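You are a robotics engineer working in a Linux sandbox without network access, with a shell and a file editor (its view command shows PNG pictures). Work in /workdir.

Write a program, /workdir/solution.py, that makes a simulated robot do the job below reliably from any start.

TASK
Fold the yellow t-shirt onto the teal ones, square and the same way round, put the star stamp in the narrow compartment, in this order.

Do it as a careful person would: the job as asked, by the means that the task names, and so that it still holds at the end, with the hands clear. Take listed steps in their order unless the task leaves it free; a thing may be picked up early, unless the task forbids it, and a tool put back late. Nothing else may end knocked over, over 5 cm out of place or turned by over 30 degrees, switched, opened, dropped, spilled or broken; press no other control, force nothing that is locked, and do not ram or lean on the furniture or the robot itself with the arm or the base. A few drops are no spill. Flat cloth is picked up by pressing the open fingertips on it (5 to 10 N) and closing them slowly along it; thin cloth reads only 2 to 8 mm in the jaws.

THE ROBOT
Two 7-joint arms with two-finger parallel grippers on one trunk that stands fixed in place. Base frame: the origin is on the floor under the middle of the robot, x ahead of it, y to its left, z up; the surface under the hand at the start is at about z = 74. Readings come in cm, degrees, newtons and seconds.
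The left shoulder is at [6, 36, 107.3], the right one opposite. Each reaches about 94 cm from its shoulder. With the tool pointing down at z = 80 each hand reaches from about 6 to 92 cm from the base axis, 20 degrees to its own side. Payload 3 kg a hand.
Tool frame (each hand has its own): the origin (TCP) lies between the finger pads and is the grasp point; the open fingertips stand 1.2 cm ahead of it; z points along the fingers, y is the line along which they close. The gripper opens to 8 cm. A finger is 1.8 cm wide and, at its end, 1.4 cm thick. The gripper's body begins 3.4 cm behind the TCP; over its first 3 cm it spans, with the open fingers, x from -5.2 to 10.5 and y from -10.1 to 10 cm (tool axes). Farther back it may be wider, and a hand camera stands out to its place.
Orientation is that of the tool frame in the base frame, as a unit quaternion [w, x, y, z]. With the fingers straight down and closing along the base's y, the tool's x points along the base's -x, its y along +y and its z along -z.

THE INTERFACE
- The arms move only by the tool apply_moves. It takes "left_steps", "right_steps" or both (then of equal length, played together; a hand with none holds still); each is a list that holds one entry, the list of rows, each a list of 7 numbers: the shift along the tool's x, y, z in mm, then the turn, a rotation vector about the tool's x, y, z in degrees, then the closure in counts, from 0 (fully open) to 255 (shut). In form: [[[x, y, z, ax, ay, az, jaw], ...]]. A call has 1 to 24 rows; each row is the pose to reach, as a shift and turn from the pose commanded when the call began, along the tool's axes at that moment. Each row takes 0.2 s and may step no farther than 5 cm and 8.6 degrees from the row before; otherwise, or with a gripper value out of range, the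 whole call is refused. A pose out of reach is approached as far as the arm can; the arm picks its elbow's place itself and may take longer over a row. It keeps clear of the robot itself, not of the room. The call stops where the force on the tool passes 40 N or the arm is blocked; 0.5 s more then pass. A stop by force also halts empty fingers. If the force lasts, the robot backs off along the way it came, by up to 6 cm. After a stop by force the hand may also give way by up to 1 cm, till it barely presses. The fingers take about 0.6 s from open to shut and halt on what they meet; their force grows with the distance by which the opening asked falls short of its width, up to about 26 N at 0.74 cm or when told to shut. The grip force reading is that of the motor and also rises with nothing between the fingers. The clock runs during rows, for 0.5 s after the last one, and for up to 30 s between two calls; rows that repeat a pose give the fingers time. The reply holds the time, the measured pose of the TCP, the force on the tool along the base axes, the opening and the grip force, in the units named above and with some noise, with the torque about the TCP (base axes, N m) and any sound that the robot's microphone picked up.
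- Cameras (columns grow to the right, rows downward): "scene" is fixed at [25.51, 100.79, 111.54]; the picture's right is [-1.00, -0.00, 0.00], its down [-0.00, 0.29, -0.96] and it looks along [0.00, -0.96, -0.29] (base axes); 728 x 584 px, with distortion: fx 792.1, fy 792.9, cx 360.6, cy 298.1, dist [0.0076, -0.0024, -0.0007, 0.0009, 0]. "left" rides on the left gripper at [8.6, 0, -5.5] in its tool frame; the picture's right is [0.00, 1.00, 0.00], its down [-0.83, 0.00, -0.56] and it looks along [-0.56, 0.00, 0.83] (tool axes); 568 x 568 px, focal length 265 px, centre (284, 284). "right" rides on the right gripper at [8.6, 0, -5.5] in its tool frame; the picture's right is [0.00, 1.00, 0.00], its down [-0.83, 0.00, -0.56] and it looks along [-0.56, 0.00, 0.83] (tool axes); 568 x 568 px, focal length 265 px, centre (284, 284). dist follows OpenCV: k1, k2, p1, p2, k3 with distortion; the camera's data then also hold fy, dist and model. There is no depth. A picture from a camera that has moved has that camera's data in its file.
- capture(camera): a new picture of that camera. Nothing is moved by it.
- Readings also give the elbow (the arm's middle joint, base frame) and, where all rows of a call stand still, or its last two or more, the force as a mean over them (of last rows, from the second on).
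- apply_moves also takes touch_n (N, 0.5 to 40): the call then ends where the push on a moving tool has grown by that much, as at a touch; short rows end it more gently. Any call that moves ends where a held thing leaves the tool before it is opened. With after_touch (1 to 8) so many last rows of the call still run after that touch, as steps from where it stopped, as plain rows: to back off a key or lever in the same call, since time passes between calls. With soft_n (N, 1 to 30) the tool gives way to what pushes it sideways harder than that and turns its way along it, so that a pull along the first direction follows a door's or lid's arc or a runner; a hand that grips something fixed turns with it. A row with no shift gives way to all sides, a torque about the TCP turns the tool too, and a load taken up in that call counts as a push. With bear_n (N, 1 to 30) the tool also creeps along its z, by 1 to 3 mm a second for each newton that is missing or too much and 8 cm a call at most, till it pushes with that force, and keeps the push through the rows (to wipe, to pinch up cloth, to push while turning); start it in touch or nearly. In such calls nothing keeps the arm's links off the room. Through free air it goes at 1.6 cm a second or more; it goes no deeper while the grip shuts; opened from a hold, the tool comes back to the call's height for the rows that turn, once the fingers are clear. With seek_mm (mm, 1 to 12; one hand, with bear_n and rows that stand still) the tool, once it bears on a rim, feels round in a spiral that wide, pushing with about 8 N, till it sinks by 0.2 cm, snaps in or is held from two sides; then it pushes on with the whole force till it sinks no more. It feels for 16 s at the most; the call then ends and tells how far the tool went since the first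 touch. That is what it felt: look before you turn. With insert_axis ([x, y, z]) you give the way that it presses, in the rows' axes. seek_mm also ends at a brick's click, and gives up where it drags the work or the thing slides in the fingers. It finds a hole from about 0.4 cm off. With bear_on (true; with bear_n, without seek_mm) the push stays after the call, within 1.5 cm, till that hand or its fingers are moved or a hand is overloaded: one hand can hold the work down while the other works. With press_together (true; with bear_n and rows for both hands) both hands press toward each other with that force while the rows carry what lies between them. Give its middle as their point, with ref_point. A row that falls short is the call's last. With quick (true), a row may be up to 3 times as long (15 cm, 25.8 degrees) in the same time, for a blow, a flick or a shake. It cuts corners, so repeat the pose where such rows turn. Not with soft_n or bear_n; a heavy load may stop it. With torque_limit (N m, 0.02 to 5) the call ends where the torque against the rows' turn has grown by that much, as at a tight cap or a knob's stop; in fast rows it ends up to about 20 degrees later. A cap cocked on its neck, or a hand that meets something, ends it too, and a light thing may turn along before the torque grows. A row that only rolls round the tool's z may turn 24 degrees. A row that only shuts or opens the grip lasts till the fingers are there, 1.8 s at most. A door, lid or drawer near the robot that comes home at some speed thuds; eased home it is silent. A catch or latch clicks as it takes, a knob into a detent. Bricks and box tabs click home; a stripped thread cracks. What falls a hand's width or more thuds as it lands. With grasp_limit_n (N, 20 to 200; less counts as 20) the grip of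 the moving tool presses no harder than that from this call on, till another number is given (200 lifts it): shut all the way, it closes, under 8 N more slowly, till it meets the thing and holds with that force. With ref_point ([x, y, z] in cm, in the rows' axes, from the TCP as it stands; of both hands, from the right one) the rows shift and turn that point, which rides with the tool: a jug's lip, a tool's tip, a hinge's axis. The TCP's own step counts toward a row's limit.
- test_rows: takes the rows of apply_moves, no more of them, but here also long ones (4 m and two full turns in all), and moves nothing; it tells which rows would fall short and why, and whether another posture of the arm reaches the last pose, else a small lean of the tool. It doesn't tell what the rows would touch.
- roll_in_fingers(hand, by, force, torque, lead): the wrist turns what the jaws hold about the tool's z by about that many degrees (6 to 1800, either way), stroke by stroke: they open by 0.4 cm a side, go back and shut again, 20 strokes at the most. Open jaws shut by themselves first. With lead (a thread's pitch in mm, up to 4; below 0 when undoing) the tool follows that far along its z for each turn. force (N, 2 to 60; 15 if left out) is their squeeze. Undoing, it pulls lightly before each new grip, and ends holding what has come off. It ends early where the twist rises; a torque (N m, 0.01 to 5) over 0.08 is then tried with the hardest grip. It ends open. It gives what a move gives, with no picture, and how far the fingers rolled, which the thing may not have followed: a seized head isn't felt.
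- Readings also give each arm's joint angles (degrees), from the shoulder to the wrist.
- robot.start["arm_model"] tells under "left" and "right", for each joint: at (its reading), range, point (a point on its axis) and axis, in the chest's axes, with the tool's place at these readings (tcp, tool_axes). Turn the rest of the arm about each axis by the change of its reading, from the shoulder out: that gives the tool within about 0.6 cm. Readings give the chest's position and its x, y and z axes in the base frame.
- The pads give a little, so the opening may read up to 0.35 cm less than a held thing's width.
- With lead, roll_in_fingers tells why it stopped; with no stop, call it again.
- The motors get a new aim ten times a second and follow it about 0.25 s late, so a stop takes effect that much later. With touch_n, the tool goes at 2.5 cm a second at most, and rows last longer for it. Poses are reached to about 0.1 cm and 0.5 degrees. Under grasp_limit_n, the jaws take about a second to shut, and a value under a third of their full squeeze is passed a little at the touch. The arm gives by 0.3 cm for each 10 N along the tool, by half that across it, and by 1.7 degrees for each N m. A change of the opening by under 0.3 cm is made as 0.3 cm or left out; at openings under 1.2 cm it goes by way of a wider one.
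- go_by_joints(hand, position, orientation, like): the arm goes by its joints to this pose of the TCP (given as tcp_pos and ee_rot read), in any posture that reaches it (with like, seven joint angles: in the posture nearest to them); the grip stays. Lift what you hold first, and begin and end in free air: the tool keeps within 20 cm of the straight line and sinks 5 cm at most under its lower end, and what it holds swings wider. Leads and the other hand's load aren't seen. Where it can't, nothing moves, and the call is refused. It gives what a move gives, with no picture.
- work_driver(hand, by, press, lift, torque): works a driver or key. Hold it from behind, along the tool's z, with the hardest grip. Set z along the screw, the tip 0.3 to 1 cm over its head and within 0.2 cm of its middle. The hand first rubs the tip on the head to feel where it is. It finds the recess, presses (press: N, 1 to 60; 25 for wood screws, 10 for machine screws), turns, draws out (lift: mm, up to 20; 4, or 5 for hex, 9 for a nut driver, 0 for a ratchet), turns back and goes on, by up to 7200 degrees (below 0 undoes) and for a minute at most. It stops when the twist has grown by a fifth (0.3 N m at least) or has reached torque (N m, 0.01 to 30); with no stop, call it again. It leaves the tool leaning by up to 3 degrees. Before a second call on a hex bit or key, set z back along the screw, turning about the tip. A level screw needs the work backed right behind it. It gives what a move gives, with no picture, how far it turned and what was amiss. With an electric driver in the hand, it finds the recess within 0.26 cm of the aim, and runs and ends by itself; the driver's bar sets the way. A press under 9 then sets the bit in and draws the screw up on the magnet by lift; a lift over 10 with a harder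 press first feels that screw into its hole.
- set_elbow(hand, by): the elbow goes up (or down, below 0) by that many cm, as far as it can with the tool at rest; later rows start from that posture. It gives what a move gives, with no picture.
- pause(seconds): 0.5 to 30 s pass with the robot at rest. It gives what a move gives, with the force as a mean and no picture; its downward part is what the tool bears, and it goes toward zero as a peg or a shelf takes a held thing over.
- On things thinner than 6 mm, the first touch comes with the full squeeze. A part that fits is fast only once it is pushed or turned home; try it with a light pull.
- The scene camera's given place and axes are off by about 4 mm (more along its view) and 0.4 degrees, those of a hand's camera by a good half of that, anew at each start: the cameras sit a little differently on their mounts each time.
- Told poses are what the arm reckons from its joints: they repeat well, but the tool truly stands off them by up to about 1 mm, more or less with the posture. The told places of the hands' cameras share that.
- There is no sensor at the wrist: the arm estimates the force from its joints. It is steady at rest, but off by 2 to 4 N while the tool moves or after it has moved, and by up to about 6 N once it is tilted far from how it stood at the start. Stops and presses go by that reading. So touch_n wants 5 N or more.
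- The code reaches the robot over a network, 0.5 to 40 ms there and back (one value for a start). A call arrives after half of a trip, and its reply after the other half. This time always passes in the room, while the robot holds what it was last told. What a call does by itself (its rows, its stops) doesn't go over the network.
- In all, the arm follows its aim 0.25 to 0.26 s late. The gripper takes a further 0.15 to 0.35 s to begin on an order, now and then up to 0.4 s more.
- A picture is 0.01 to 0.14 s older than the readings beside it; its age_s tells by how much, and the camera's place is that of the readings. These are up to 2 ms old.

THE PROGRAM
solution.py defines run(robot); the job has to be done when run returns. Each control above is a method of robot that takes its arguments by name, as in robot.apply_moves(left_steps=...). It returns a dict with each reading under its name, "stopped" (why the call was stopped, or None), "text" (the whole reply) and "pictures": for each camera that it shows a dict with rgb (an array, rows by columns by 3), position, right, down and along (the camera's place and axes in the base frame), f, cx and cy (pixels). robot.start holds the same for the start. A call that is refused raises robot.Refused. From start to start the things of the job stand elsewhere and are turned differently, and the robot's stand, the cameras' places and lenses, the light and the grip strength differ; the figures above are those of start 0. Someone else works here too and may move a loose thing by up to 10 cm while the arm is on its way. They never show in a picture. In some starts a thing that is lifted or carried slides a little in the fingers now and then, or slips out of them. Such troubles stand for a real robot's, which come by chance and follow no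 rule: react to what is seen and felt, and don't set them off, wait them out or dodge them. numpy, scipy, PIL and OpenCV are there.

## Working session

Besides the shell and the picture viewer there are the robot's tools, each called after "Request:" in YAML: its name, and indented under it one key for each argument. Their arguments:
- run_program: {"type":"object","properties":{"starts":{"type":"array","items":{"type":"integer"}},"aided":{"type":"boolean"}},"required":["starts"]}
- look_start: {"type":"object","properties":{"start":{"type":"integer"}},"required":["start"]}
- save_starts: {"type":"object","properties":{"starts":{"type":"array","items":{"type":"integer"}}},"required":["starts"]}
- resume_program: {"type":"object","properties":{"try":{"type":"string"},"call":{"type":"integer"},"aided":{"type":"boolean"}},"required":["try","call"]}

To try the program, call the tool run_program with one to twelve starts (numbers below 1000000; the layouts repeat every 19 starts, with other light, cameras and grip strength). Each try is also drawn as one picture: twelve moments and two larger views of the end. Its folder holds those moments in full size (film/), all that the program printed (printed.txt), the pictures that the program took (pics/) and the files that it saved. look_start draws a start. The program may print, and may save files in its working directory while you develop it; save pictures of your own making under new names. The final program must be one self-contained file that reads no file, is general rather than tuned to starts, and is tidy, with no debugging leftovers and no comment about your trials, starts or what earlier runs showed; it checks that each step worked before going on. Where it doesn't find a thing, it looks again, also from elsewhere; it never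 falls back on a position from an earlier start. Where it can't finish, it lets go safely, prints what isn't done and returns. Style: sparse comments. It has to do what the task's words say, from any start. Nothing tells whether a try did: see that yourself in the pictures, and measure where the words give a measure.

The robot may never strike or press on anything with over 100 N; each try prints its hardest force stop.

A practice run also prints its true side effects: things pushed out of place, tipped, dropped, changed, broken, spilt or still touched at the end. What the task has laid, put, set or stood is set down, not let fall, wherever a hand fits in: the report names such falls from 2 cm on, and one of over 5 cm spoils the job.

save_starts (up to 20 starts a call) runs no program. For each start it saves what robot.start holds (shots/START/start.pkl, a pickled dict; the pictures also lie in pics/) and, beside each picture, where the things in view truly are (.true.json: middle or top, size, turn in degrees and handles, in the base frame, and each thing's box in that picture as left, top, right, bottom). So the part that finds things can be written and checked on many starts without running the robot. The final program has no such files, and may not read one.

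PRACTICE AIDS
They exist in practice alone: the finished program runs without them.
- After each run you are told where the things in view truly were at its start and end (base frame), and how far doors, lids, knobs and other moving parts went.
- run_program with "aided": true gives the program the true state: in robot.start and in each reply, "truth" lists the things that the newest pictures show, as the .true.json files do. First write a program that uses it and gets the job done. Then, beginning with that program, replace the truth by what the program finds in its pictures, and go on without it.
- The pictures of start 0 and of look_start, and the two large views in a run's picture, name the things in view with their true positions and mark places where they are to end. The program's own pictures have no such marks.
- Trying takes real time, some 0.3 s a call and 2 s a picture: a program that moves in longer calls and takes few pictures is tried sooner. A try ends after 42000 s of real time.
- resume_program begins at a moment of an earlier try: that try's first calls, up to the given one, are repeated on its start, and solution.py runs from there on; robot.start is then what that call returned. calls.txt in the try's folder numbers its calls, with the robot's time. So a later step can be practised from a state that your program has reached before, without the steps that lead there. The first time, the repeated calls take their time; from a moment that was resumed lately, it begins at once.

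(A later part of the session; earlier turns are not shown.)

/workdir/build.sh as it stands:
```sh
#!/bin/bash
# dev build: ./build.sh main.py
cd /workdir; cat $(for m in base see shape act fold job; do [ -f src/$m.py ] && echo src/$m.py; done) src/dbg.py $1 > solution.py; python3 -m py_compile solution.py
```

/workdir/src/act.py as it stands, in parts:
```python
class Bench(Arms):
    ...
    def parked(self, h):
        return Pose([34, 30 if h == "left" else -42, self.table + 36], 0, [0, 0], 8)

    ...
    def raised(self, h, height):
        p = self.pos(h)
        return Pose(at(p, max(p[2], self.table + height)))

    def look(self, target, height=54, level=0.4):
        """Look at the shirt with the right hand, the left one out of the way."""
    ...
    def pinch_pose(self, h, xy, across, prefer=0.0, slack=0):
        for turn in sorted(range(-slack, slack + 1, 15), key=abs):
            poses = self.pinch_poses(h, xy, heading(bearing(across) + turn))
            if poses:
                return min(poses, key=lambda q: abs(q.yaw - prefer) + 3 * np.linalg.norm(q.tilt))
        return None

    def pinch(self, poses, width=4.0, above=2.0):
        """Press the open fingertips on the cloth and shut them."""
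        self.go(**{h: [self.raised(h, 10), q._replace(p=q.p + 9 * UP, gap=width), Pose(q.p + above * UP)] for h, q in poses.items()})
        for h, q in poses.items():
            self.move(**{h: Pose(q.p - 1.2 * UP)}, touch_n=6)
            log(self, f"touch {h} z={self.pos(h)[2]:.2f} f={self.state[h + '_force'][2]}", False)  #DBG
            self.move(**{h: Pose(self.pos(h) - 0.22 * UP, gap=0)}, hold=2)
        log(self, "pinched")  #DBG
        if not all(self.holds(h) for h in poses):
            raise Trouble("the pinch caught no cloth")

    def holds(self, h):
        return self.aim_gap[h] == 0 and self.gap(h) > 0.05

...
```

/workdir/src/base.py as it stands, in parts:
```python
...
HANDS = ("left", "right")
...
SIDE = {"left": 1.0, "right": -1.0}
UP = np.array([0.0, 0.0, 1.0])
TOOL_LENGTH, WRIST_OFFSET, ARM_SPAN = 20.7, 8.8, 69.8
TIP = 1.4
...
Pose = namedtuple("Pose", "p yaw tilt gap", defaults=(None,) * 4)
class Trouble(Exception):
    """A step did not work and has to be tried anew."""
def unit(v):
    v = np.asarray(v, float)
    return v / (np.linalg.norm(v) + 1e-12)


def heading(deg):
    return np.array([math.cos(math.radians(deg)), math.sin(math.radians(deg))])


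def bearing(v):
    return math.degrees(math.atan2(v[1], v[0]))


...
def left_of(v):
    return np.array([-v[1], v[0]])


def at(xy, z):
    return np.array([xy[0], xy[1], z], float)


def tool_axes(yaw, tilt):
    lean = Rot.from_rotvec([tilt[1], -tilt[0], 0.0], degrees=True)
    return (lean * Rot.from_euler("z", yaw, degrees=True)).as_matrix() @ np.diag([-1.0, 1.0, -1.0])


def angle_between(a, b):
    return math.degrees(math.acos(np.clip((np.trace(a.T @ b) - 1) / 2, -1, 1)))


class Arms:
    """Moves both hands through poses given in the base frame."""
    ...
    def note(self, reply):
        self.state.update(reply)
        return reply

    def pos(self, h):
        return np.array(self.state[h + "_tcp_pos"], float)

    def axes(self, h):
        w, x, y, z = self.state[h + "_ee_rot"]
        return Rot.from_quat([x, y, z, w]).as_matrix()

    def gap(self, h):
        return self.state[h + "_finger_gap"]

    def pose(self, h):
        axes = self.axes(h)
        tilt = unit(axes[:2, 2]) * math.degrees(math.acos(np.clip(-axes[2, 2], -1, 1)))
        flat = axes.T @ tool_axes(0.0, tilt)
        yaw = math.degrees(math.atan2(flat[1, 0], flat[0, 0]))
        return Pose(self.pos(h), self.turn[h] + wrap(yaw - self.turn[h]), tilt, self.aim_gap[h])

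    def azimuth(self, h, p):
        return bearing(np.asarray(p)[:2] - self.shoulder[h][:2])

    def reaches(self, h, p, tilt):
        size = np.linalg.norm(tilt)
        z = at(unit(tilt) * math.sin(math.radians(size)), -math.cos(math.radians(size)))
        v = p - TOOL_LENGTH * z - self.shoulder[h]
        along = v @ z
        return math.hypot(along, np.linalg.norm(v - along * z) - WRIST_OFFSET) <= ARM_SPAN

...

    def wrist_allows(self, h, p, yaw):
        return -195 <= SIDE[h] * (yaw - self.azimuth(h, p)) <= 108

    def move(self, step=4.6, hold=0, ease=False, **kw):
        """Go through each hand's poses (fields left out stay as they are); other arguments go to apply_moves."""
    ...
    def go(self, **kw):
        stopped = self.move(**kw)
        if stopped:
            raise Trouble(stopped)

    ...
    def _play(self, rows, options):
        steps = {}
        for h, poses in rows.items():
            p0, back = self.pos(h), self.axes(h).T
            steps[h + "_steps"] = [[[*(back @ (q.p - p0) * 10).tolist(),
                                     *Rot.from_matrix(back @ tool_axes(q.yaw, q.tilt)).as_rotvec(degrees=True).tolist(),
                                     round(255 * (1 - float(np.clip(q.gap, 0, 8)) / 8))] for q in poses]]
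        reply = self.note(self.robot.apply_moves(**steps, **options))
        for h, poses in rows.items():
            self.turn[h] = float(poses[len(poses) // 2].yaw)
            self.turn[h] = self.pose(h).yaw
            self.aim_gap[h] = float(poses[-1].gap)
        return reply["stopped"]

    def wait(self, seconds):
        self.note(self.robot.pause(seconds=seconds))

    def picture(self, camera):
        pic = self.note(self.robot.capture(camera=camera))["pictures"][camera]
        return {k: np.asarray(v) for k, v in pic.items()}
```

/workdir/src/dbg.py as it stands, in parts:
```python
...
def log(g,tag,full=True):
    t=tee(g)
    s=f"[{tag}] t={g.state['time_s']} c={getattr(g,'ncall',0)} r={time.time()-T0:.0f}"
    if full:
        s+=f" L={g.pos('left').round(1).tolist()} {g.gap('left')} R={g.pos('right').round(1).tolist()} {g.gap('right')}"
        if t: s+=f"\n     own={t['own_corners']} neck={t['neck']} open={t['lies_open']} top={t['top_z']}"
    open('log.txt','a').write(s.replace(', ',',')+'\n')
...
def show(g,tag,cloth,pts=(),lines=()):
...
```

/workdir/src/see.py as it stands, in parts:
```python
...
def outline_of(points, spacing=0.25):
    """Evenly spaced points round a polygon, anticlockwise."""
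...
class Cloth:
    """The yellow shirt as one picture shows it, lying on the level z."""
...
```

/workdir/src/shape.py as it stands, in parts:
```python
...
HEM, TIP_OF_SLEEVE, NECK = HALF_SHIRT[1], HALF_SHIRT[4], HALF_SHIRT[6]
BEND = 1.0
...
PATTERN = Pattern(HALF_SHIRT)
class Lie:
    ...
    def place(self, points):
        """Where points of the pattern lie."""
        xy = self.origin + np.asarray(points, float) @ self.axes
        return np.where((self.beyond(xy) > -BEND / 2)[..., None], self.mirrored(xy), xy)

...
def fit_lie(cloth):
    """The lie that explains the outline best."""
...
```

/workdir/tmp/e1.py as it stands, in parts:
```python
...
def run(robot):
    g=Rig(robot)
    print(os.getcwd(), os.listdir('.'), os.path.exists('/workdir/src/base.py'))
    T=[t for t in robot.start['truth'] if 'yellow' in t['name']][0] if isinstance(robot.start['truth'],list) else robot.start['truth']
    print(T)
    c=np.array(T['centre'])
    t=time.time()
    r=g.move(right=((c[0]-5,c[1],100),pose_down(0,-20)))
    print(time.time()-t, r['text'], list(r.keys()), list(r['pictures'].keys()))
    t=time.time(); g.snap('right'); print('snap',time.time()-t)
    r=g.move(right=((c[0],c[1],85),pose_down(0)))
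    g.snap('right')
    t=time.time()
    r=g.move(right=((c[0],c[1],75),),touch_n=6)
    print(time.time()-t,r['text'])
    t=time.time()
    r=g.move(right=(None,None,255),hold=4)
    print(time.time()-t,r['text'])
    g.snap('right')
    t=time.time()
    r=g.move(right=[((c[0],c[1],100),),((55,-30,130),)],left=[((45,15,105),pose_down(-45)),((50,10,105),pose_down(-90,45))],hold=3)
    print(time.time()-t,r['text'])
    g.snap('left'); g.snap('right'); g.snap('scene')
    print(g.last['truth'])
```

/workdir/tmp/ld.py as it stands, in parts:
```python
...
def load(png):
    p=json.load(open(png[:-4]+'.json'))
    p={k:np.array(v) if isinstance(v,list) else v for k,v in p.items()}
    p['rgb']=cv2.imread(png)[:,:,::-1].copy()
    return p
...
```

View /workdir/runs/005_start11/film.png

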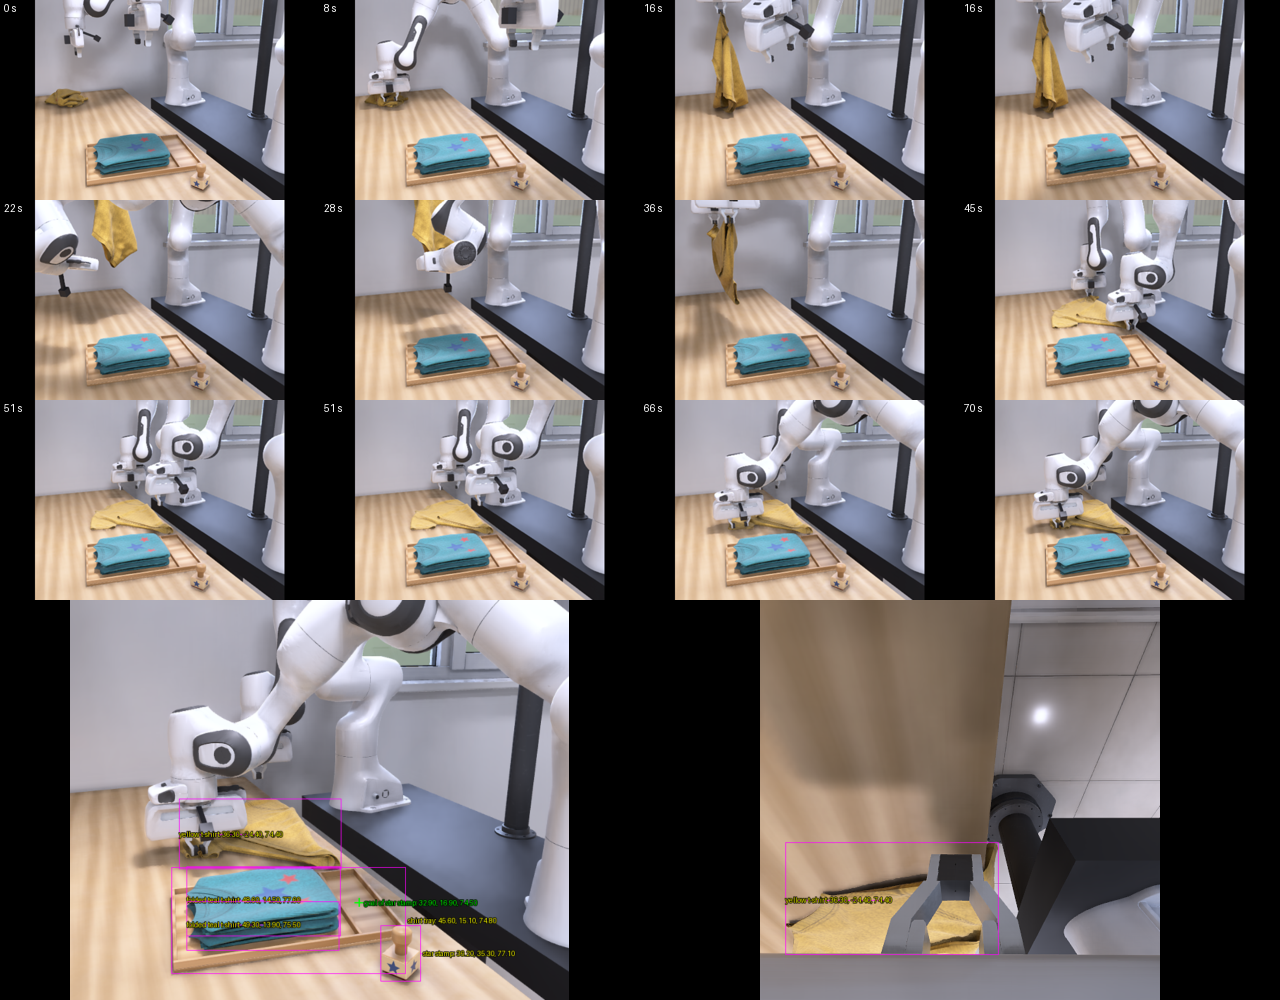

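```bash
cd /workdir
python3 - <<'E'
s=open('/workdir/src/base.py').read()
s=s.replace("TOOL_LENGTH, WRIST_OFFSET, ARM_SPAN = 20.7, 8.8, 69.8","TOOL_LENGTH, WRIST_OFFSET, ARM_FOLDED, ARM_SPAN = 20.7, 8.8, 24.0, 69.8")
old=s[s.index("    def reaches("):s.index("    def wrist_allows")]
new='''    def stretch(self, h, p, tilt):
        """How far the wrist is from the shoulder in this pose."""
        size = np.linalg.norm(tilt)
        z = at(unit(tilt) * math.sin(math.radians(size)), -math.cos(math.radians(size)))
        v = p - TOOL_LENGTH * z - self.shoulder[h]
        along = v @ z
        return math.hypot(along, np.linalg.norm(v - along * z) - WRIST_OFFSET)

    def reaches(self, h, p, tilt):
        return ARM_FOLDED <= self.stretch(h, p, tilt) <= ARM_SPAN

    def lean_to_reach(self, h, p, tilt):
        way = heading(self.azimuth(h, p)) * (1 if self.stretch(h, p, tilt) > ARM_FOLDED else -1)
        for extra in np.arange(0.0, 62.0, 0.5):
            if self.reaches(h, p, tilt + extra * way):
                break
        return tilt + extra * way

'''
s=s.replace(old,new)
s=s.replace('''        return reply["stopped"]
''','''        short = [h for h, poses in rows.items() if np.linalg.norm(self.pos(h) - poses[-1].p) > 1.5
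                 or angle_between(self.axes(h), tool_axes(poses[-1].yaw, poses[-1].tilt)) > 10]
        if short and not reply["stopped"]: log(self, f"SHORT {short} {[rows[h][-1].p.round() for h in short]} " + reply["text"][:400])  #DBG
        return reply["stopped"] or (f"the {short[0]} arm fell short" if short else None)
''')
open('/workdir/src/base.py','w').write(s)

s=open('/workdir/src/act.py').read()
old=s[s.index("    def pinch(self"):s.index("    def holds(")]
new='''    def pinch(self, poses, width=4.0, above=2.0, still=None):
        """Press the open fingertips on the cloth and shut them; the finger on the side `still` keeps its place."""
        self.go(**{h: [self.raised(h, 10), q._replace(p=q.p + 9 * UP, gap=width), Pose(q.p + above * UP)] for h, q in poses.items()})
        for h, q in poses.items():
            self.move(**{h: Pose(q.p - 1.2 * UP)}, touch_n=6)
            log(self, f"touch {h} z={self.pos(h)[2]:.2f} f={self.state[h + '_force'][2]}", False)  #DBG
        ways = {}
        for h in poses:
            shift = np.zeros(3) if still is None else self.axes(h)[:, 1] * np.sign(self.axes(h)[:2, 1] @ still) * width / 2
            ways[h] = [Pose(self.pos(h) - 0.22 * UP + k * shift, gap=(1 - k) * width) for k in np.linspace(0, 1, 6)]
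        self.move(**ways, hold=2)
        log(self, "pinched")  #DBG
        if not all(self.holds(h) for h in poses):
            raise Trouble("the pinch caught no cloth")

'''
s=s.replace(old,new)
open('/workdir/src/act.py','w').write(s)
E
cat > src/fold.py <<'E'


class Folder(Bench):
    """Lays the shirt out face down and folds it."""

    width, slant = 19.0, -10.0

    def hem_place(self):
        """Where the middle of the hem is to lie."""
        return np.array([max(self.near + 3.5, 33) - HEM[1] * heading(self.slant)[1], min(self.tray_side - 17, -12)])

    def side_grips(self, lie, side):
        """Pinches for the left hand at a corner of the hem and for the right hand at the sleeve on the same side."""
        poses = {}
        for h, point, inward in (("left", HEM, [1, -1]), ("right", TIP_OF_SLEEVE, [-0.3, -1])):
            corner, inner = lie.place(np.array([point, point + 4 * unit(inward)]) * [1, side])
            across = np.diff(lie.place(np.array([point + [3, -1], point + [3, 0]]) * [1, side]), axis=0)[0]
            seen = min(lie.cloth.corners, key=lambda c: np.linalg.norm(c.p - corner))
            spot = seen.p + 1.6 * seen.inward if np.linalg.norm(seen.p - corner) < 3.5 else corner + 1.6 * unit(inner - corner)
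            poses[h] = self.pinch_pose(h, spot, across, prefer=self.slant, slack=30)
        return poses

    def turn_over(self, crease, normal, low=2.4):
        """Carry the held edge over the crease and leave it on the cloth."""
        ways = {}
        for h in HANDS:
            p = self.pos(h)
            reach = (p[:2] - crease) @ normal
            ways[h] = [Pose(at(p[:2] - normal * (reach - BEND / 2) * (1 - math.cos(t)),
                               np.interp(t, [0, math.pi], [max(p[2], self.table + 2), self.table + low]) + 0.75 * reach * math.sin(t)))
                       for t in np.linspace(0, math.pi, 11)[1:]]
        self.go(**ways, hold=1)
        log(self, "over")  #DBG
        snap(self, "scene", "left", "right")  #DBG
        self.wipe_off(HANDS, -normal)

    def wipe_off(self, hands, way, width=3.0):
        """Open the fingers and draw them off over the edge that they held, which lays it flat."""
        self.move(**{h: [Pose(self.pos(h) + at(way * s, z), gap=gap) for s, z, gap in
                         ((0, 0, 0.8), (0.4, 0, 1.6), (1.2, 0, width), (2.2, 0, width), (3.4, 0.3, width), (4.4, 1.5, width), (5, 9, width))]
                     for h in hands})

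    def lay_by_side(self, lie, poses):
        """Lift the shirt by one side, draw it out over the table toward the tray and fold that side in."""
        along, across = heading(self.slant), heading(self.slant + 90)
        crease = self.hem_place() + self.width / 2 * across
        self.pinch(poses)
        turn = self.slant - bearing(poses["right"].p - poses["left"].p) + 15
        yaws = {h: self.slant + 180 * round((poses[h].yaw + turn - self.slant) / 180) for h in HANDS}

        def held(s, z, slope):
            hem = at(crease + s * across + 1.1 * along, self.table + z)
            sleeve = hem + at(32.0 * along + 8.8 * heading(slope)[0] * across, 8.8 * heading(slope)[1])
            return {"left": Pose(hem, yaws["left"], [0, 0]), "right": Pose(sleeve, yaws["right"], [0, 0])}

        start = held(-36, 43, 90)
        self.go(**{h: [self.raised(h, 14), Pose((self.pos(h) + start[h].p) / 2 + 12 * UP), start[h]] for h in HANDS}, ease=True, hold=3)
        log(self, "hangs")  #DBG
        snap(self, "scene")  #DBG
        if not all(self.holds(h) for h in HANDS):
            raise Trouble("the shirt slipped from a hand")
        path = [held(*p) for p in ((-35, 38, 90), (-28, 29, 75), (-7, 10, 45), (0, 4.5, 28), (4.2, 2.2, 12))]
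        self.go(**{h: [q[h] for q in path] for h in HANDS}, step=3.5)
        log(self, "drawn")  #DBG
        snap(self, "scene")  #DBG
        self.turn_over(crease, across)
E
cat >> src/dbg.py <<'E'
def snap(g,*cams):
    for c in cams: g.picture(c)
def resume(robot,k):
    S=pickle.load(open(f'/workdir/shots/{k}/start.pkl','rb'))
    robot.start.update({key:v for key,v in S.items() if key not in robot.start})
    g=Folder(robot)
    g.aim_gap={h:(0 if g.gap(h)<1.5 else g.gap(h)) for h in HANDS}
    return g
def showfit(g,tag,cloth,pts=()):
    lie=fit_lie(cloth)
    log(g,f"fit {tag} err={lie.error:.2f} v={lie.values.round(1).tolist()} area={cloth.area:.0f}")
    show(g,tag,cloth,pts,[lie.place(outline_of(PATTERN.polygon))])
    return lie
E
cat > tmp/e5.py <<'E'


def run(robot):
    g = resume(robot, 0); g.near, g.wall, g.tray_side = 30, -69, 9.6
    try:
        cloth = Cloth(g.picture('right'), 74.4)
        lie = fit_lie(cloth)
        side = max((1, -1), key=lambda s: lie.place(TIP_OF_SLEEVE * [1, s])[1])
        poses = g.side_grips(lie, side)
        showfit(g, 'diag', cloth, [q.p for q in poses.values()])
        log(g, str(poses))
        g.lay_by_side(lie, poses)
        cloth = g.look([56, -22], 50); showfit(g, 'z', cloth)
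    except Trouble as e:
        log(g, "TROUBLE " + str(e)); print("TROUBLE", e)
E
./build.sh tmp/e5.py
```

```text
(no output)
```

Request:
resume_program:
  try: "005_start0"
  call: 35
  aided: true

```text
start 0: the program ran to its end; ended at 69 s after 2 calls; force stops 0; side effects: none; picture: runs/006_start0/film.png
truly, at the start (base frame, cm): yellow t-shirt middle [67.3, -50.1, 76.2], its own corners (two of the hem, then the upper outer ends) [[62.6, -53.0, 74.3], [67.7, -49.4, 74.2], [71.4, -55.8, 74.1], [61.4, -39.3, 74.2]], the middle of its top edge [71.4, -46.0, 74.2], 22% lying open; star stamp middle [35.4, 46.5, 77.1], turned -88.0 degrees; narrow compartment top [37.0, 21.1, 74.5], turned -90.0 degrees; folded teal t-shirt middle [52.9, 21.0, 77.6], turned -90.0 degrees; folded teal t-shirt middle [53.6, 21.0, 75.5], turned -91.0 degrees; shirt tray middle [49.9, 21.1, 74.8], turned -90.0 degrees
truly, at the end (base frame, cm): yellow t-shirt middle [40.9, -21.1, 74.6], its own corners (two of the hem, then the upper outer ends) [[50.6, -18.4, 74.8], [30.9, 3.6, 75.1], [58.8, -7.0, 75.0], [32.1, -47.8, 74.2]], the middle of its top edge [53.1, -32.3, 74.2], 65% lying open; star stamp middle [35.4, 46.5, 77.1], turned -88.0 degrees; narrow compartment top [37.0, 21.1, 74.5], turned -90.0 degrees; shirt tray middle [49.9, 21.1, 74.8], turned -90.0 degrees; folded teal t-shirt middle [52.9, 21.0, 77.6], turned -90.0 degrees; folded teal t-shirt middle [53.6, 21.0, 75.5], turned -91.0 degrees
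TROUBLE the left arm fell short
```

```bash
cd /workdir && cat runs/006_start0/log.txt | cut -c1-900
```

```text
[fit diag err=0.45 v=[18.0,-9.0,-33.1,-174.4,12.1] area=946] t=64.3 c=1 r=269 L=[34.2,29.9,110.0] 7.97 R=[56.3,-19.4,120.2] 7.97
     own=[[50.6,-18.4,74.8],[30.9,3.6,75.1],[58.8,-7.0,75.0],[32.1,-47.8,74.2]] neck=[53.1,-32.3,74.2] open=0.65 top=76.3
[{'left': Pose(p=array([30.53868926, 1.76433408,75.4       ]),yaw=np.float64(35.60477495182366),tilt=array([0.,0.]),gap=None),'right': Pose(p=array([57.28210679,-7.38984417,75.4       ]),yaw=np.float64(-33.05274294040123),tilt=array([ 0.,-0.]),gap=None)}] t=64.3 c=1 r=269 L=[34.2,29.9,110.0] 7.97 R=[56.3,-19.4,120.2] 7.97
     own=[[50.6,-18.4,74.8],[30.9,3.6,75.1],[58.8,-7.0,75.0],[32.1,-47.8,74.2]] neck=[53.1,-32.3,74.2] open=0.65 top=76.3
[SHORT ['left','right'] [array([31., 2.,77.]),array([57.,-7.,77.])] time_s: 69.0
left_tcp_pos: [31.74,11.02,92.67]
left_ee_rot: [0.0,-0.206,0.979,0.002]
left_force: [0.0,0.9,2.1]
left_torque: [-0.16,0.19,0.03]
left_finger_gap: 4.87
left_finger_force: 0.1
left_joint angles: [56.2,-18.3,-13.4,162.3,-7.3,35.9,73.2]
left_elbow: [6.31,39.0,139.8]
left hand out of reach,approached as far as the arm can: row 8 (row 8: the arm would meet the other arm; s] t=69.0 c=2 r=272 L=[31.7,11.0,92.7] 4.87 R=[57.0,-10.0,92.4] 4.87
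     own=[[50.6,-18.4,74.8],[30.9,3.6,75.1],[58.8,-7.0,75.0],[32.1,-47.8,74.2]] neck=[53.1,-32.3,74.2] open=0.65 top=76.3
[STOP the left arm fell short] t=69.0 c=2 r=272
[TROUBLE the left arm fell short] t=69.0 c=2 r=272 L=[31.7,11.0,92.7] 4.87 R=[57.0,-10.0,92.4] 4.87
     own=[[50.6,-18.4,74.8],[30.9,3.6,75.1],[58.8,-7.0,75.0],[32.1,-47.8,74.2]] neck=[53.1,-32.3,74.2] open=0.65 top=76.3
```

View /workdir/runs/006_start0/v01_diag.png

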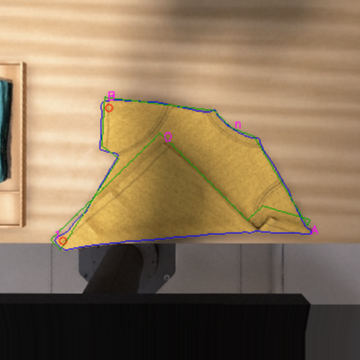

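```bash
cd /workdir && sed -i 's/+ reply\["text"\]\[:400\])/+ " | ".join(l for l in reply["text"].splitlines() if "row" in l)[:600], False)/' src/base.py && cat > tmp/e6.py <<'E'


def run(robot):
    g = Folder(robot)
    def t(tag,L,R,yl=0,yr=0,home=True):
        if home: g.move(left=g.parked('left'),right=Pose([56,-30,115],0,[0,0],8))
        st=g.move(left=Pose(L,yl,[0,0]),right=Pose(R,yr,[0,0]))
        log(g,f"{tag} {L} {R} -> {st} L={g.pos('left').round()} R={g.pos('right').round()} elb {g.state['left_elbow']} {g.state['right_elbow']}",False)
    t('a',[31,2,88],[57,-7,88],35,-33)
    t('b',[36,2,88],[62,-7,88],-10,-10)
    t('c',[44,0,88],[76,3,88],-10,-10)
    t('d',[44,-25,88],[76,-36,88],-10,-10)
    t('e',[44,-36,117],[76,-41,126],-10,-10)
    t('f',[60,0,88],[60,-15,88],-90,90)
    t('g',[60,-10,88],[45,-10,88],-180,0)
    t('h',[45,-10,88],[60,-10,88],0,180)
    t('i',[34,0,88],[67,3,88],-10,-10)
    t('j',[34,-20,88],[67,-20,88],-10,-10)
E
./build.sh tmp/e6.py
```

```text
(no output)
```

Request:
run_program:
  starts: [0]

```text
start 0: the program ran to its end; ended at 80 s after 23 calls; force stops 0; side effects: none; picture: runs/007_start0/film.png
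truly, at the start (base frame, cm): yellow t-shirt middle [67.3, -50.1, 76.2], its own corners (two of the hem, then the upper outer ends) [[62.6, -53.0, 74.3], [67.7, -49.4, 74.2], [71.4, -55.8, 74.1], [61.4, -39.3, 74.2]], the middle of its top edge [71.4, -46.0, 74.2], 22% lying open; star stamp middle [35.4, 46.5, 77.1], turned -88.0 degrees; narrow compartment top [37.0, 21.1, 74.5], turned -90.0 degrees; folded teal t-shirt middle [52.9, 21.0, 77.6], turned -90.0 degrees; folded teal t-shirt middle [53.6, 21.0, 75.5], turned -91.0 degrees; shirt tray middle [49.9, 21.1, 74.8], turned -90.0 degrees
truly, at the end (base frame, cm): yellow t-shirt middle [67.3, -50.1, 76.2], its own corners (two of the hem, then the upper outer ends) [[62.6, -53.0, 74.3], [67.7, -49.4, 74.2], [71.4, -55.8, 74.1], [61.4, -39.3, 74.2]], the middle of its top edge [71.4, -46.0, 74.2], 22% lying open; star stamp middle [35.4, 46.5, 77.1], turned -88.0 degrees; narrow compartment top [37.0, 21.1, 74.5], turned -90.0 degrees; folded teal t-shirt middle [52.9, 21.0, 77.6], turned -90.0 degrees
```

```bash
cd /workdir && cat runs/007_start0/log.txt | grep -v STOP | cut -c1-700
```

```text
[a [31,2,88] [57,-7,88] -> None L=[31.  2. 88.] R=[57. -7. 88.] elb [10.81,29.4,138.91] [24.22,-28.62,133.41]] t=5.5 c=2 r=3
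[b [36,2,88] [62,-7,88] -> None L=[36.  2. 88.] R=[62. -7. 88.] elb [13.79,28.51,138.09] [27.0,-28.2,131.09]] t=10.0 c=4 r=6
[c [44,0,88] [76,3,88] -> None L=[44.  0. 88.] R=[76.  3. 88.] elb [18.4,26.7,135.98] [34.08,-22.11,116.29]] t=15.8 c=6 r=10
[d [44,-25,88] [76,-36,88] -> None L=[ 44. -25.  88.] R=[ 76. -36.  88.] elb [23.89,14.88,124.7] [32.41,-36.4,126.5]] t=22.7 c=8 r=14
[SHORT ['left'] [array([ 44.,-36.,117.])] left hand out of reach,approached as far as the arm can: row 16 (row 16: the arm would meet the other arm; short by 1.7 cm and 4.0 degrees)] t=32.0 c=10 r=19
[e [44,-36,117] [76,-41,126] -> the left arm fell short L=[ 44. -34. 117.] R=[ 76. -41. 126.] elb [26.5,15.21,121.89] [27.3,-37.59,132.0]] t=32.0 c=10 r=19
[f [60,0,88] [60,-15,88] -> None L=[60.  0. 88.] R=[ 60. -15.  88.] elb [37.8,42.48,111.42] [24.49,-31.41,133.82]] t=40.2 c=12 r=24
[SHORT ['left'] [array([ 60.,-10., 88.])] left hand out of reach,approached as far as the arm can: row 12 (row 12: the arm would meet the other arm; short by 0.9 cm and 3.0 degrees)] t=49.6 c=15 r=30
[g [60,-10,88] [45,-10,88] -> the left arm fell short L=[59. -8. 89.] R=[ 45. -11.  89.] elb [38.5,35.69,110.51] [15.7,-31.01,138.1]] t=49.6 c=15 r=30
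[h [45,-10,88] [60,-10,88] -> stopped in row 12 (left hand): the arm was blocked (arm near the other arm); the commanded pose is now the measured one L=[44. -6. 90.] R=[ 60. -12.  91.] elb [33.41,38.1,124.91] [31.59,-48.8,123.11]] t=65.6 c=19 r=39
[i [34,0,88] [67,3,88] -> None L=[34. -0. 88.] R=[67.  3. 88.] elb [30.51,42.8,127.71] [35.09,-30.0,121.0]] t=74.4 c=21 r=45
[j [34,-20,88] [67,-20,88] -> None L=[ 34. -20.  88.] R=[ 67. -20.  88.] elb [31.38,24.59,124.29] [30.38,-42.2,128.1]] t=80.2 c=23 r=48
```

```bash
cd /workdir && sed -i 's/s+=f" L={g.pos(.left.).round(1).tolist()} {g.gap(.left.)} R={g.pos(.right.).round(1).tolist()} {g.gap(.right.)}"/&+f" elb={np.round(g.state['"'left_elbow'"']).tolist()}{np.round(g.state['"'right_elbow'"']).tolist()}"/' src/dbg.py && grep -n elb src/dbg.py && cat > tmp/e6.py <<'E'


def run(robot):
    g = resume(robot,0); log(g,'start')
    g.move(left=Pose([34,30,110]))
    L=Pose([30.5,1.8,84.4],35,[0,0],4); R=Pose([57.3,-7.4,84.4],-33,[0,0],4)
    g.move(left=[g.raised('left',10),L],right=[g.raised('right',10),R]); log(g,'both '+str(g.state['right_joint angles']))
    g.move(left=L,right=R); log(g,'again')
    for h in HANDS: g.note(robot.set_elbow(hand=h,by=20)); log(g,'elbow '+g.state['text'][-200:])
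    g.move(left=L,right=R); log(g,'again')
E
./build.sh tmp/e6.py
```

```text
13:        s+=f" L={g.pos('left').round(1).tolist()} {g.gap('left')} R={g.pos('right').round(1).tolist()} {g.gap('right')}"+f" elb={np.round(g.state['left_elbow']).tolist()}{np.round(g.state['right_elbow']).tolist()}"
```

Request:
resume_program:
  try: "005_start0"
  call: 35

```text
start 0: the program ran to its end; ended at 74 s after 6 calls; force stops 0; side effects: none; picture: runs/008_start0/film.png
truly, at the start (base frame, cm): yellow t-shirt middle [67.3, -50.1, 76.2], its own corners (two of the hem, then the upper outer ends) [[62.6, -53.0, 74.3], [67.7, -49.4, 74.2], [71.4, -55.8, 74.1], [61.4, -39.3, 74.2]], the middle of its top edge [71.4, -46.0, 74.2], 22% lying open; star stamp middle [35.4, 46.5, 77.1], turned -88.0 degrees; narrow compartment top [37.0, 21.1, 74.5], turned -90.0 degrees; folded teal t-shirt middle [52.9, 21.0, 77.6], turned -90.0 degrees; folded teal t-shirt middle [53.6, 21.0, 75.5], turned -91.0 degrees; shirt tray middle [49.9, 21.1, 74.8], turned -90.0 degrees
truly, at the end (base frame, cm): yellow t-shirt middle [40.9, -21.1, 74.6], its own corners (two of the hem, then the upper outer ends) [[50.6, -18.4, 74.8], [30.9, 3.6, 75.1], [58.8, -7.0, 75.0], [32.1, -47.8, 74.2]], the middle of its top edge [53.1, -32.3, 74.2], 65% lying open; star stamp middle [35.4, 46.5, 77.1], turned -88.0 degrees; narrow compartment top [37.0, 21.1, 74.5], turned -90.0 degrees; shirt tray middle [49.9, 21.1, 74.8], turned -90.0 degrees; folded teal t-shirt middle [52.9, 21.0, 77.6], turned -90.0 degrees; folded teal t-shirt middle [53.6, 21.0, 75.5], turned -91.0 degrees
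```

```bash
cd /workdir && cat runs/008_start0/log.txt | grep -v -e STOP -e own= | cut -c1-500
```

```text
[start] t=64.3 c=0 r=0 L=[34.2,29.9,110.0] 7.97 R=[56.3,-19.4,120.2] 7.97 elb=[-11.0,47.0,133.0][20.0,-12.0,125.0]
[SHORT ['left','right'] [array([30., 2.,84.]),array([57.,-7.,84.])] left hand out of reach,approached as far as the arm can: row 8 (row 8: the arm would meet the other arm; short by 3.3 cm and 3.0 degrees)] t=68.0 c=2 r=2
[both [95.9,75.2,-90.0,112.5,74.8,88.2,10.1]] t=68.0 c=2 r=2 L=[31.6,10.5,92.2] 4.87 R=[57.2,-10.2,92.3] 4.87 elb=[6.0,38.0,140.0][11.0,-5.0,115.0]
[SHORT ['left','right'] [array([30., 2.,84.]),array([57.,-7.,84.])] left hand out of reach,approached as far as the arm can: row 1 (row 1: the arm would meet the other arm; short by 3.1 cm and 3.0 degrees)] t=70.3 c=3 r=4
[again] t=70.3 c=3 r=4 L=[31.6,9.9,91.6] 3.97 R=[57.2,-9.3,89.7] 3.97 elb=[7.0,37.0,140.0][15.0,-13.0,129.0]
[elbow ight_joint angles: [86.5,40.4,-63.9,116.5,46.4,56.0,25.4]
right_elbow: [14.8,-13.19,129.01]
chest position: [-0.0,0.02,107.31]
chest axes: [[1.0,0.0,0.0],[0.0,1.0,0.0],[0.0,0.0,1.0]]] t=71.1 c=4 r=5 L=[31.6,9.9,91.7] 3.97 R=[57.2,-9.3,89.7] 3.97 elb=[7.0,37.0,140.0][15.0,-13.0,129.0]
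[elbow lbow: [19.3,-21.8,133.49]
right hand out of reach,approached as far as the arm can: row 1
chest position: [-0.0,-0.0,107.31]
chest axes: [[1.0,0.0,0.0],[0.0,1.0,0.0002],[0.0,-0.0002,1.0]]] t=72.6 c=5 r=5 L=[31.6,9.9,91.7] 3.97 R=[57.2,-9.2,89.7] 3.97 elb=[7.0,37.0,140.0][19.0,-22.0,133.0]
[again] t=73.7 c=6 r=6 L=[30.5,1.8,84.4] 3.97 R=[57.3,-7.4,84.4] 3.97 elb=[13.0,26.0,138.0][21.0,-19.0,131.0]
```

```bash
cd /workdir
python3 - <<'E'
s=open('/workdir/src/base.py').read()
s=s.replace('''    def wait(self, seconds):''','''    def upright(self):
        """Bring up an elbow that has swung aside."""
        for h in HANDS:
            if abs(self.state[h + "_joint angles"][2]) > 25:
                self.note(self.robot.set_elbow(hand=h, by=25))

    def wait(self, seconds):''')
open('/workdir/src/base.py','w').write(s)
s=open('/workdir/src/fold.py').read()
old=s[s.index("    def side_grips"):s.index("    def turn_over")]
new='''    def side_grips(self, lie, side):
        """Pinches for the left hand at a corner of the hem and for the right hand at the sleeve on the same side."""
        cloth = lie.cloth
        ends = lie.place(np.array([HEM, TIP_OF_SLEEVE]) * [1, side])
        line = ends[1] - ends[0]
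        across = heading(bearing(line) + 90 - 15 * np.sign(left_of(line) @ (ends[0] - cloth.centre)))
        poses = {}
        for h, end in zip(HANDS, ends):
            seen = min(cloth.corners, key=lambda c: np.linalg.norm(c.p - end))
            spot = seen.p + 2.4 * seen.inward if np.linalg.norm(seen.p - end) < 3.5 else end + 1.6 * unit(cloth.centre - end)
            poses[h] = self.pinch_pose(h, spot, across, prefer=self.slant, slack=30)
        return poses

'''
s=s.replace(old,new)
s=s.replace('''Pose(hem, yaws["left"], [0, 0])''','''Pose(hem, yaws["left"], -across * 0.6 * slope)''')
s=s.replace("start = held(-36, 43, 90)","start = held(-36, 41, 90)").replace("(-35, 38, 90)","(-35, 37, 90)")
open('/workdir/src/fold.py','w').write(s)
E
sed -i 's/        cloth = Cloth(g.picture(.right.), 74.4)/&; g.upright()/' tmp/e5.py; sed -i '/log(g, str(poses))/d' tmp/e5.py
./build.sh tmp/e5.py
```

```text
(no output)
```

Request:
resume_program:
  try: "005_start0"
  call: 35
  aided: true

```text
start 0: the program ran to its end; ended at 88 s after 10 calls; force stops 0; side effects: tee is still touched; picture: runs/009_start0/film.png
truly, at the start (base frame, cm): yellow t-shirt middle [67.3, -50.1, 76.2], its own corners (two of the hem, then the upper outer ends) [[62.6, -53.0, 74.3], [67.7, -49.4, 74.2], [71.4, -55.8, 74.1], [61.4, -39.3, 74.2]], the middle of its top edge [71.4, -46.0, 74.2], 22% lying open; star stamp middle [35.4, 46.5, 77.1], turned -88.0 degrees; narrow compartment top [37.0, 21.1, 74.5], turned -90.0 degrees; folded teal t-shirt middle [52.9, 21.0, 77.6], turned -90.0 degrees; folded teal t-shirt middle [53.6, 21.0, 75.5], turned -91.0 degrees; shirt tray middle [49.9, 21.1, 74.8], turned -90.0 degrees
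truly, at the end (base frame, cm): yellow t-shirt middle [56.4, -17.2, 75.9], its own corners (two of the hem, then the upper outer ends) [[47.3, -27.8, 75.2], [38.1, -2.5, 79.0], [72.8, -2.2, 82.5], [60.1, -42.6, 74.3]], the middle of its top edge [73.7, -20.4, 74.2], 74% lying open; star stamp middle [35.4, 46.5, 77.1], turned -88.0 degrees; narrow compartment top [37.0, 21.1, 74.5], turned -90.0 degrees; shirt tray middle [49.9, 21.1, 74.8], turned -90.0 degrees; folded teal t-shirt middle [52.9, 21.0, 77.6], turned -90.0 degrees; folded teal t-shirt middle [53.6, 21.0, 75.5], turned -91.0 degrees
TROUBLE the left arm fell short
```

```bash
cd /workdir && cat runs/009_start0/log.txt | grep -v -e STOP | cut -c1-300; ls runs/009_start0/pics | grep png
```

```text
[fit diag err=0.44 v=[18.0,-9.0,-32.9,-174.3,12.1] area=947] t=66.5 c=2 r=2 L=[34.2,29.9,110.0] 7.97 R=[56.3,-19.4,120.1] 7.97 elb=[-11.0,47.0,133.0][16.0,-28.0,137.0]
     own=[[50.6,-18.4,74.8],[30.9,3.6,75.1],[58.8,-7.0,75.0],[32.1,-47.8,74.2]] neck=[53.1,-32.3,74.2] open=0.65 top=76.3
[touch left z=75.60 f=3.7] t=71.6 c=4 r=14
[touch right z=75.52 f=2.5] t=73.3 c=5 r=24
[pinched] t=77.3 c=6 r=51 L=[30.6,1.0,75.6] 0.41 R=[56.8,-7.9,75.5] 0.32 elb=[18.0,20.0,133.0][21.0,-12.0,124.0]
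     own=[[51.3,-17.4,74.8],[30.0,1.6,75.8],[58.0,-8.6,74.1],[32.8,-46.9,74.2]] neck=[53.7,-31.1,74.2] open=0.63 top=76.6
[hangs] t=83.4 c=8 r=103 L=[32.9,-38.3,115.0] 0.38 R=[64.0,-43.9,123.9] 0.32 elb=[16.0,18.0,133.0][17.0,-43.0,137.0]
     own=[[44.3,-43.9,92.5],[32.0,-37.9,115.1],[65.3,-44.1,122.6],[55.2,-43.3,77.5]] neck=[67.0,-45.1,100.1] open=0.14 top=123.7
[SHORT ['left','right'] [array([40., 1.,76.]),array([73., 4.,78.])] right hand out of reach,approached as far as the arm can: row 20 (row 20: joint 1 at its end (1 is at the shoulder); short by 1.8 cm and 0.0 degrees)] t=88.2 c=10 r=142
[TROUBLE the left arm fell short] t=88.2 c=10 r=142 L=[39.0,-2.8,78.7] 0.38 R=[71.4,-2.0,83.8] 0.32 elb=[21.0,21.0,132.0][39.0,-37.0,106.0]
     own=[[47.3,-27.8,75.2],[38.1,-2.5,79.0],[72.8,-2.2,82.5],[60.1,-42.6,74.3]] neck=[73.7,-20.4,74.2] open=0.74 top=83.6
046_right.png
047_right.png
058_scene.png
```

View /workdir/runs/009_start0/film.png

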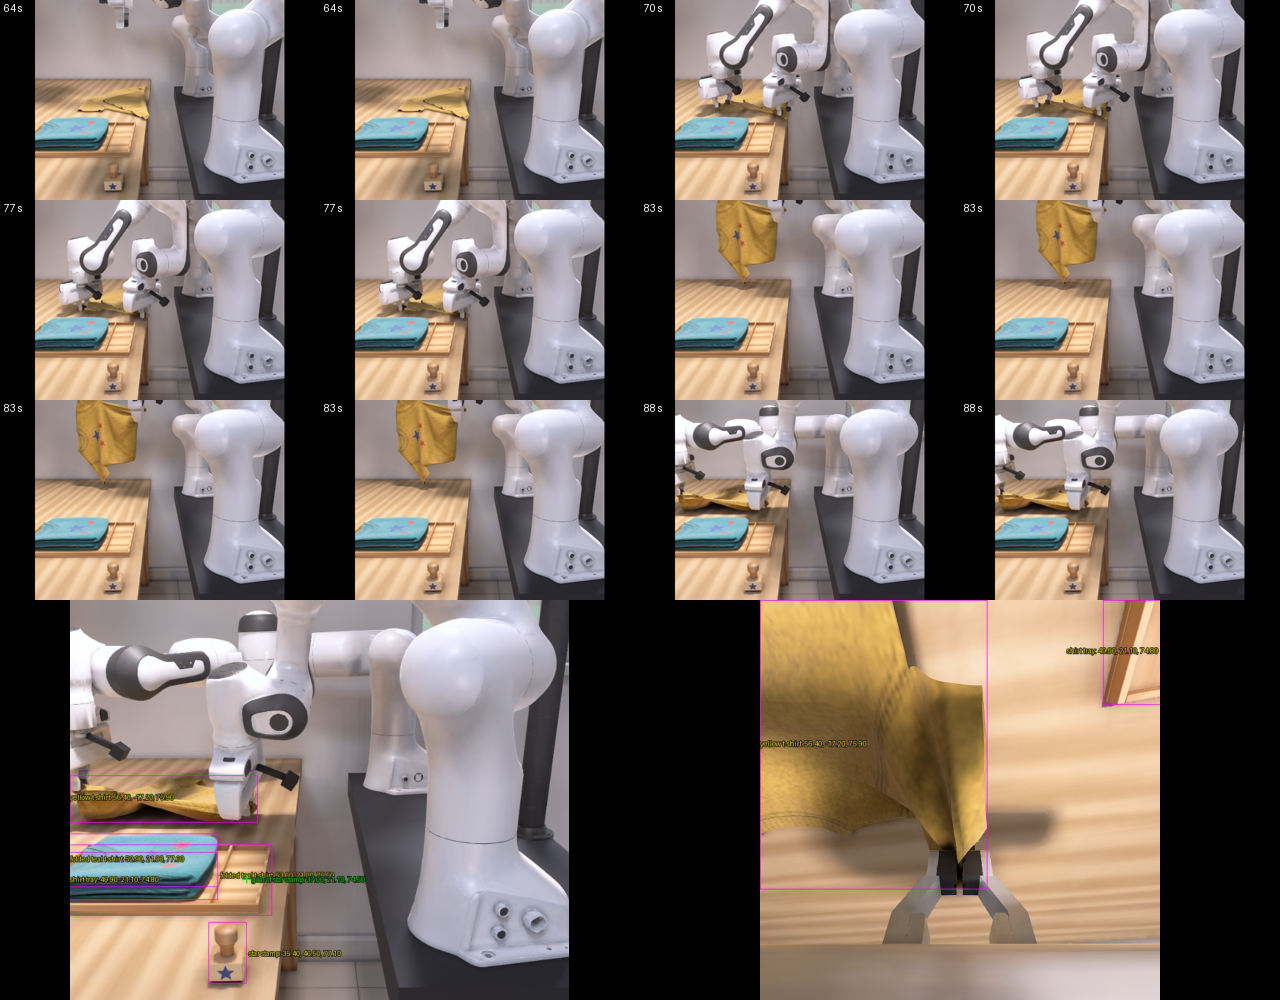

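```bash
cd /workdir
python3 - <<'E'
s=open('/workdir/src/base.py').read()
old=s[s.index("    def upright("):s.index("    def wait(")]
new='''    def upright(self, hands=HANDS):
        """Bring an arm whose elbow has swung aside back into its plain posture."""
        for h in hands:
            joints, pose = self.state[h + "_joint angles"], self.pose(h)
            if abs(joints[2]) > 30:
                out = SIDE[h] * self.azimuth(h, pose.p)
                like = [-out, 0, 0, joints[3], 0, 60, SIDE[h] * pose.yaw - out]
                try:
                    self.note(self.robot.go_by_joints(hand=h, position=pose.p.tolist(), orientation=self.state[h + "_ee_rot"], like=like))
                except self.robot.Refused:
                    self.note(self.robot.set_elbow(hand=h, by=25))
                log(self, f"upright {h} {joints} -> {self.state[h + '_joint angles']}", False)  #DBG

'''
open('/workdir/src/base.py','w').write(s.replace(old,new))
E
cat > tmp/e6.py <<'E'


def run(robot):
    g = Folder(robot)
    for ox,oy,phi,drag in [(43.5,-21,0,6),(43.5,-19,-8,4),(45,-16,-15,0),(34,-24,0,6),(34,-16,0,0),(37,-19,-12,0),(43.5,-12,0,0)]:
        g.move(left=[g.raised('left',20),g.parked('left')],right=[g.raised('right',20),Pose([56,-30,115],0,[0,0],8)]); g.upright()
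        d,n=heading(phi),heading(phi+90); O=np.array([ox,oy])
        H=O+1.2*d+14.2*n; T=O+33*d+23*n
        P={'left':g.pinch_pose('left',H,n,phi),'right':g.pinch_pose('right',T,n,phi)}
        if not all(P.values()): log(g,f'{ox,oy,phi} no pose',False); continue
        dz=4*UP
        res=[g.move(**{h:[q._replace(p=q.p+12*UP,gap=4),Pose(q.p+dz)] for h,q in P.items()})]
        e1=(g.state['left_elbow'],g.state['right_elbow'])
        if drag: res.append(g.move(**{h:Pose(q.p+dz+at(drag*n,1 if h=='left' else 4)) for h,q in P.items()}))
        a={'left':4.7,'right':13.5}
        res.append(g.move(**{h:[Pose(q.p+dz+at(drag*n-n*a[h]*(1-math.cos(t)),0.75*a[h]*math.sin(t))) for t in np.linspace(0,math.pi,7)[1:]] for h,q in P.items()}))
        log(g,f"{ox,oy,phi,drag} yaw {[(round(q.yaw),round(np.linalg.norm(q.tilt))) for q in P.values()]} {res} {e1} j3={g.state['left_joint angles'][2],g.state['right_joint angles'][2]}",False)
E
./build.sh tmp/e6.py
```

```text
(no output)
```

Request:
run_program:
  starts: [18]
  aided: true

```text
start 18: the program ran to its end; ended at 61 s after 22 calls; force stops 0; side effects: none; picture: runs/010_start18/film.png
truly, at the start (base frame, cm): yellow t-shirt middle [65.0, -44.1, 76.2], its own corners (two of the hem, then the upper outer ends) [[59.5, -44.4, 74.3], [65.6, -43.7, 74.2], [65.8, -51.1, 74.1], [65.1, -31.8, 74.2]], the middle of its top edge [70.6, -42.5, 74.2], 22% lying open; star stamp middle [31.0, 47.5, 77.1], turned -102.0 degrees; narrow compartment top [33.2, 31.9, 74.5], turned -94.0 degrees; folded teal t-shirt middle [49.1, 30.6, 77.6], turned -93.0 degrees; folded teal t-shirt middle [49.7, 30.4, 75.5], turned -94.0 degrees; shirt tray middle [46.0, 31.0, 74.8], turned -94.0 degrees
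truly, at the end (base frame, cm): yellow t-shirt middle [65.0, -44.1, 76.2], its own corners (two of the hem, then the upper outer ends) [[59.5, -44.4, 74.3], [65.6, -43.7, 74.2], [65.8, -51.1, 74.1], [65.1, -31.8, 74.2]], the middle of its top edge [70.6, -42.5, 74.2], 22% lying open; star stamp middle [31.0, 47.5, 77.1], turned -102.0 degrees; narrow compartment top [33.2, 31.9, 74.5], turned -94.0 degrees; folded teal t-shirt middle [49.1, 30.6, 77.6], turned -93.0 degrees; shirt tray middle [46.0, 31.0, 74.8], turned -94.0 degrees; folded teal t-shirt middle [49.7, 30.4, 75.5], turned -94.0 degrees
```

```bash
cd /workdir && cat runs/010_start18/log.txt | grep -v -e STOP -e own= | cut -c1-400
```

```text
[SHORT ['left','right'] [array([45.,-7.,79.]),array([76., 2.,79.])] left hand out of reach,approached as far as the arm can: row 10 (row 10: the arm would meet the other arm; short by 0.6 cm and 0.0 degrees)] t=5.3 c=2 r=3
[SHORT ['left','right'] [array([45.,-1.,80.]),array([76., 8.,83.])] left hand out of reach,approached as far as the arm can: row 1 (row 1: the arm would meet the other arm; short by 1.3 cm and 0.0 degrees)] t=8.0 c=3 r=4
[(43.5,-21,0,6) yaw [(0,0),(0,9)] ['the left arm fell short','the left arm fell short',None] ([19.38,27.51,135.9],[32.3,-24.1,122.59]) j3=(20.4,29.5)] t=10.9 c=4 r=5
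[upright right [-41.8,-14.8,44.4,118.2,10.8,72.8,-1.7] -> [5.9,-10.3,1.0,118.5,0.0,71.6,6.8]] t=16.3 c=6 r=8
[SHORT ['left','right'] [array([47.,-5.,79.]),array([79.,-1.,79.])] left hand out of reach,approached as far as the arm can: row 11 (row 11: the arm would meet the other arm; short by 4.0 cm and 1.0 degrees)] t=20.3 c=7 r=10
[(43.5,-19,-8,4) yaw [(-8,0),(-8,15)] ['the left arm fell short',None,None] ([20.18,27.29,135.4],[35.61,-26.1,116.71]) j3=(17.1,19.6)] t=24.3 c=9 r=13
[upright right [-34.3,-13.5,37.7,118.8,8.9,72.0,-0.1] -> [5.9,-10.5,0.8,119.0,0.6,71.2,6.6]] t=29.6 c=11 r=15
[(45,-16,-15) no pose] t=29.6 c=11 r=15
[(34,-24,0,6) yaw [(0,0),(0,0)] [None,None,None] ([23.6,21.51,130.58],[32.19,-23.4,122.19]) j3=(23.7,5.0)] t=38.8 c=15 r=20
[(34,-16,0,0) yaw [(0,0),(0,0)] [None,None] ([22.1,24.49,133.3],[32.69,-20.3,117.7]) j3=(21.7,7.8)] t=48.5 c=18 r=25
[(37,-19,-12,0) yaw [(-12,0),(-12,0)] [None,None] ([24.2,22.79,131.01],[35.2,-24.69,116.71]) j3=(18.4,8.9)] t=57.8 c=21 r=30
[(43.5,-12,0) no pose] t=61.4 c=22 r=32
```

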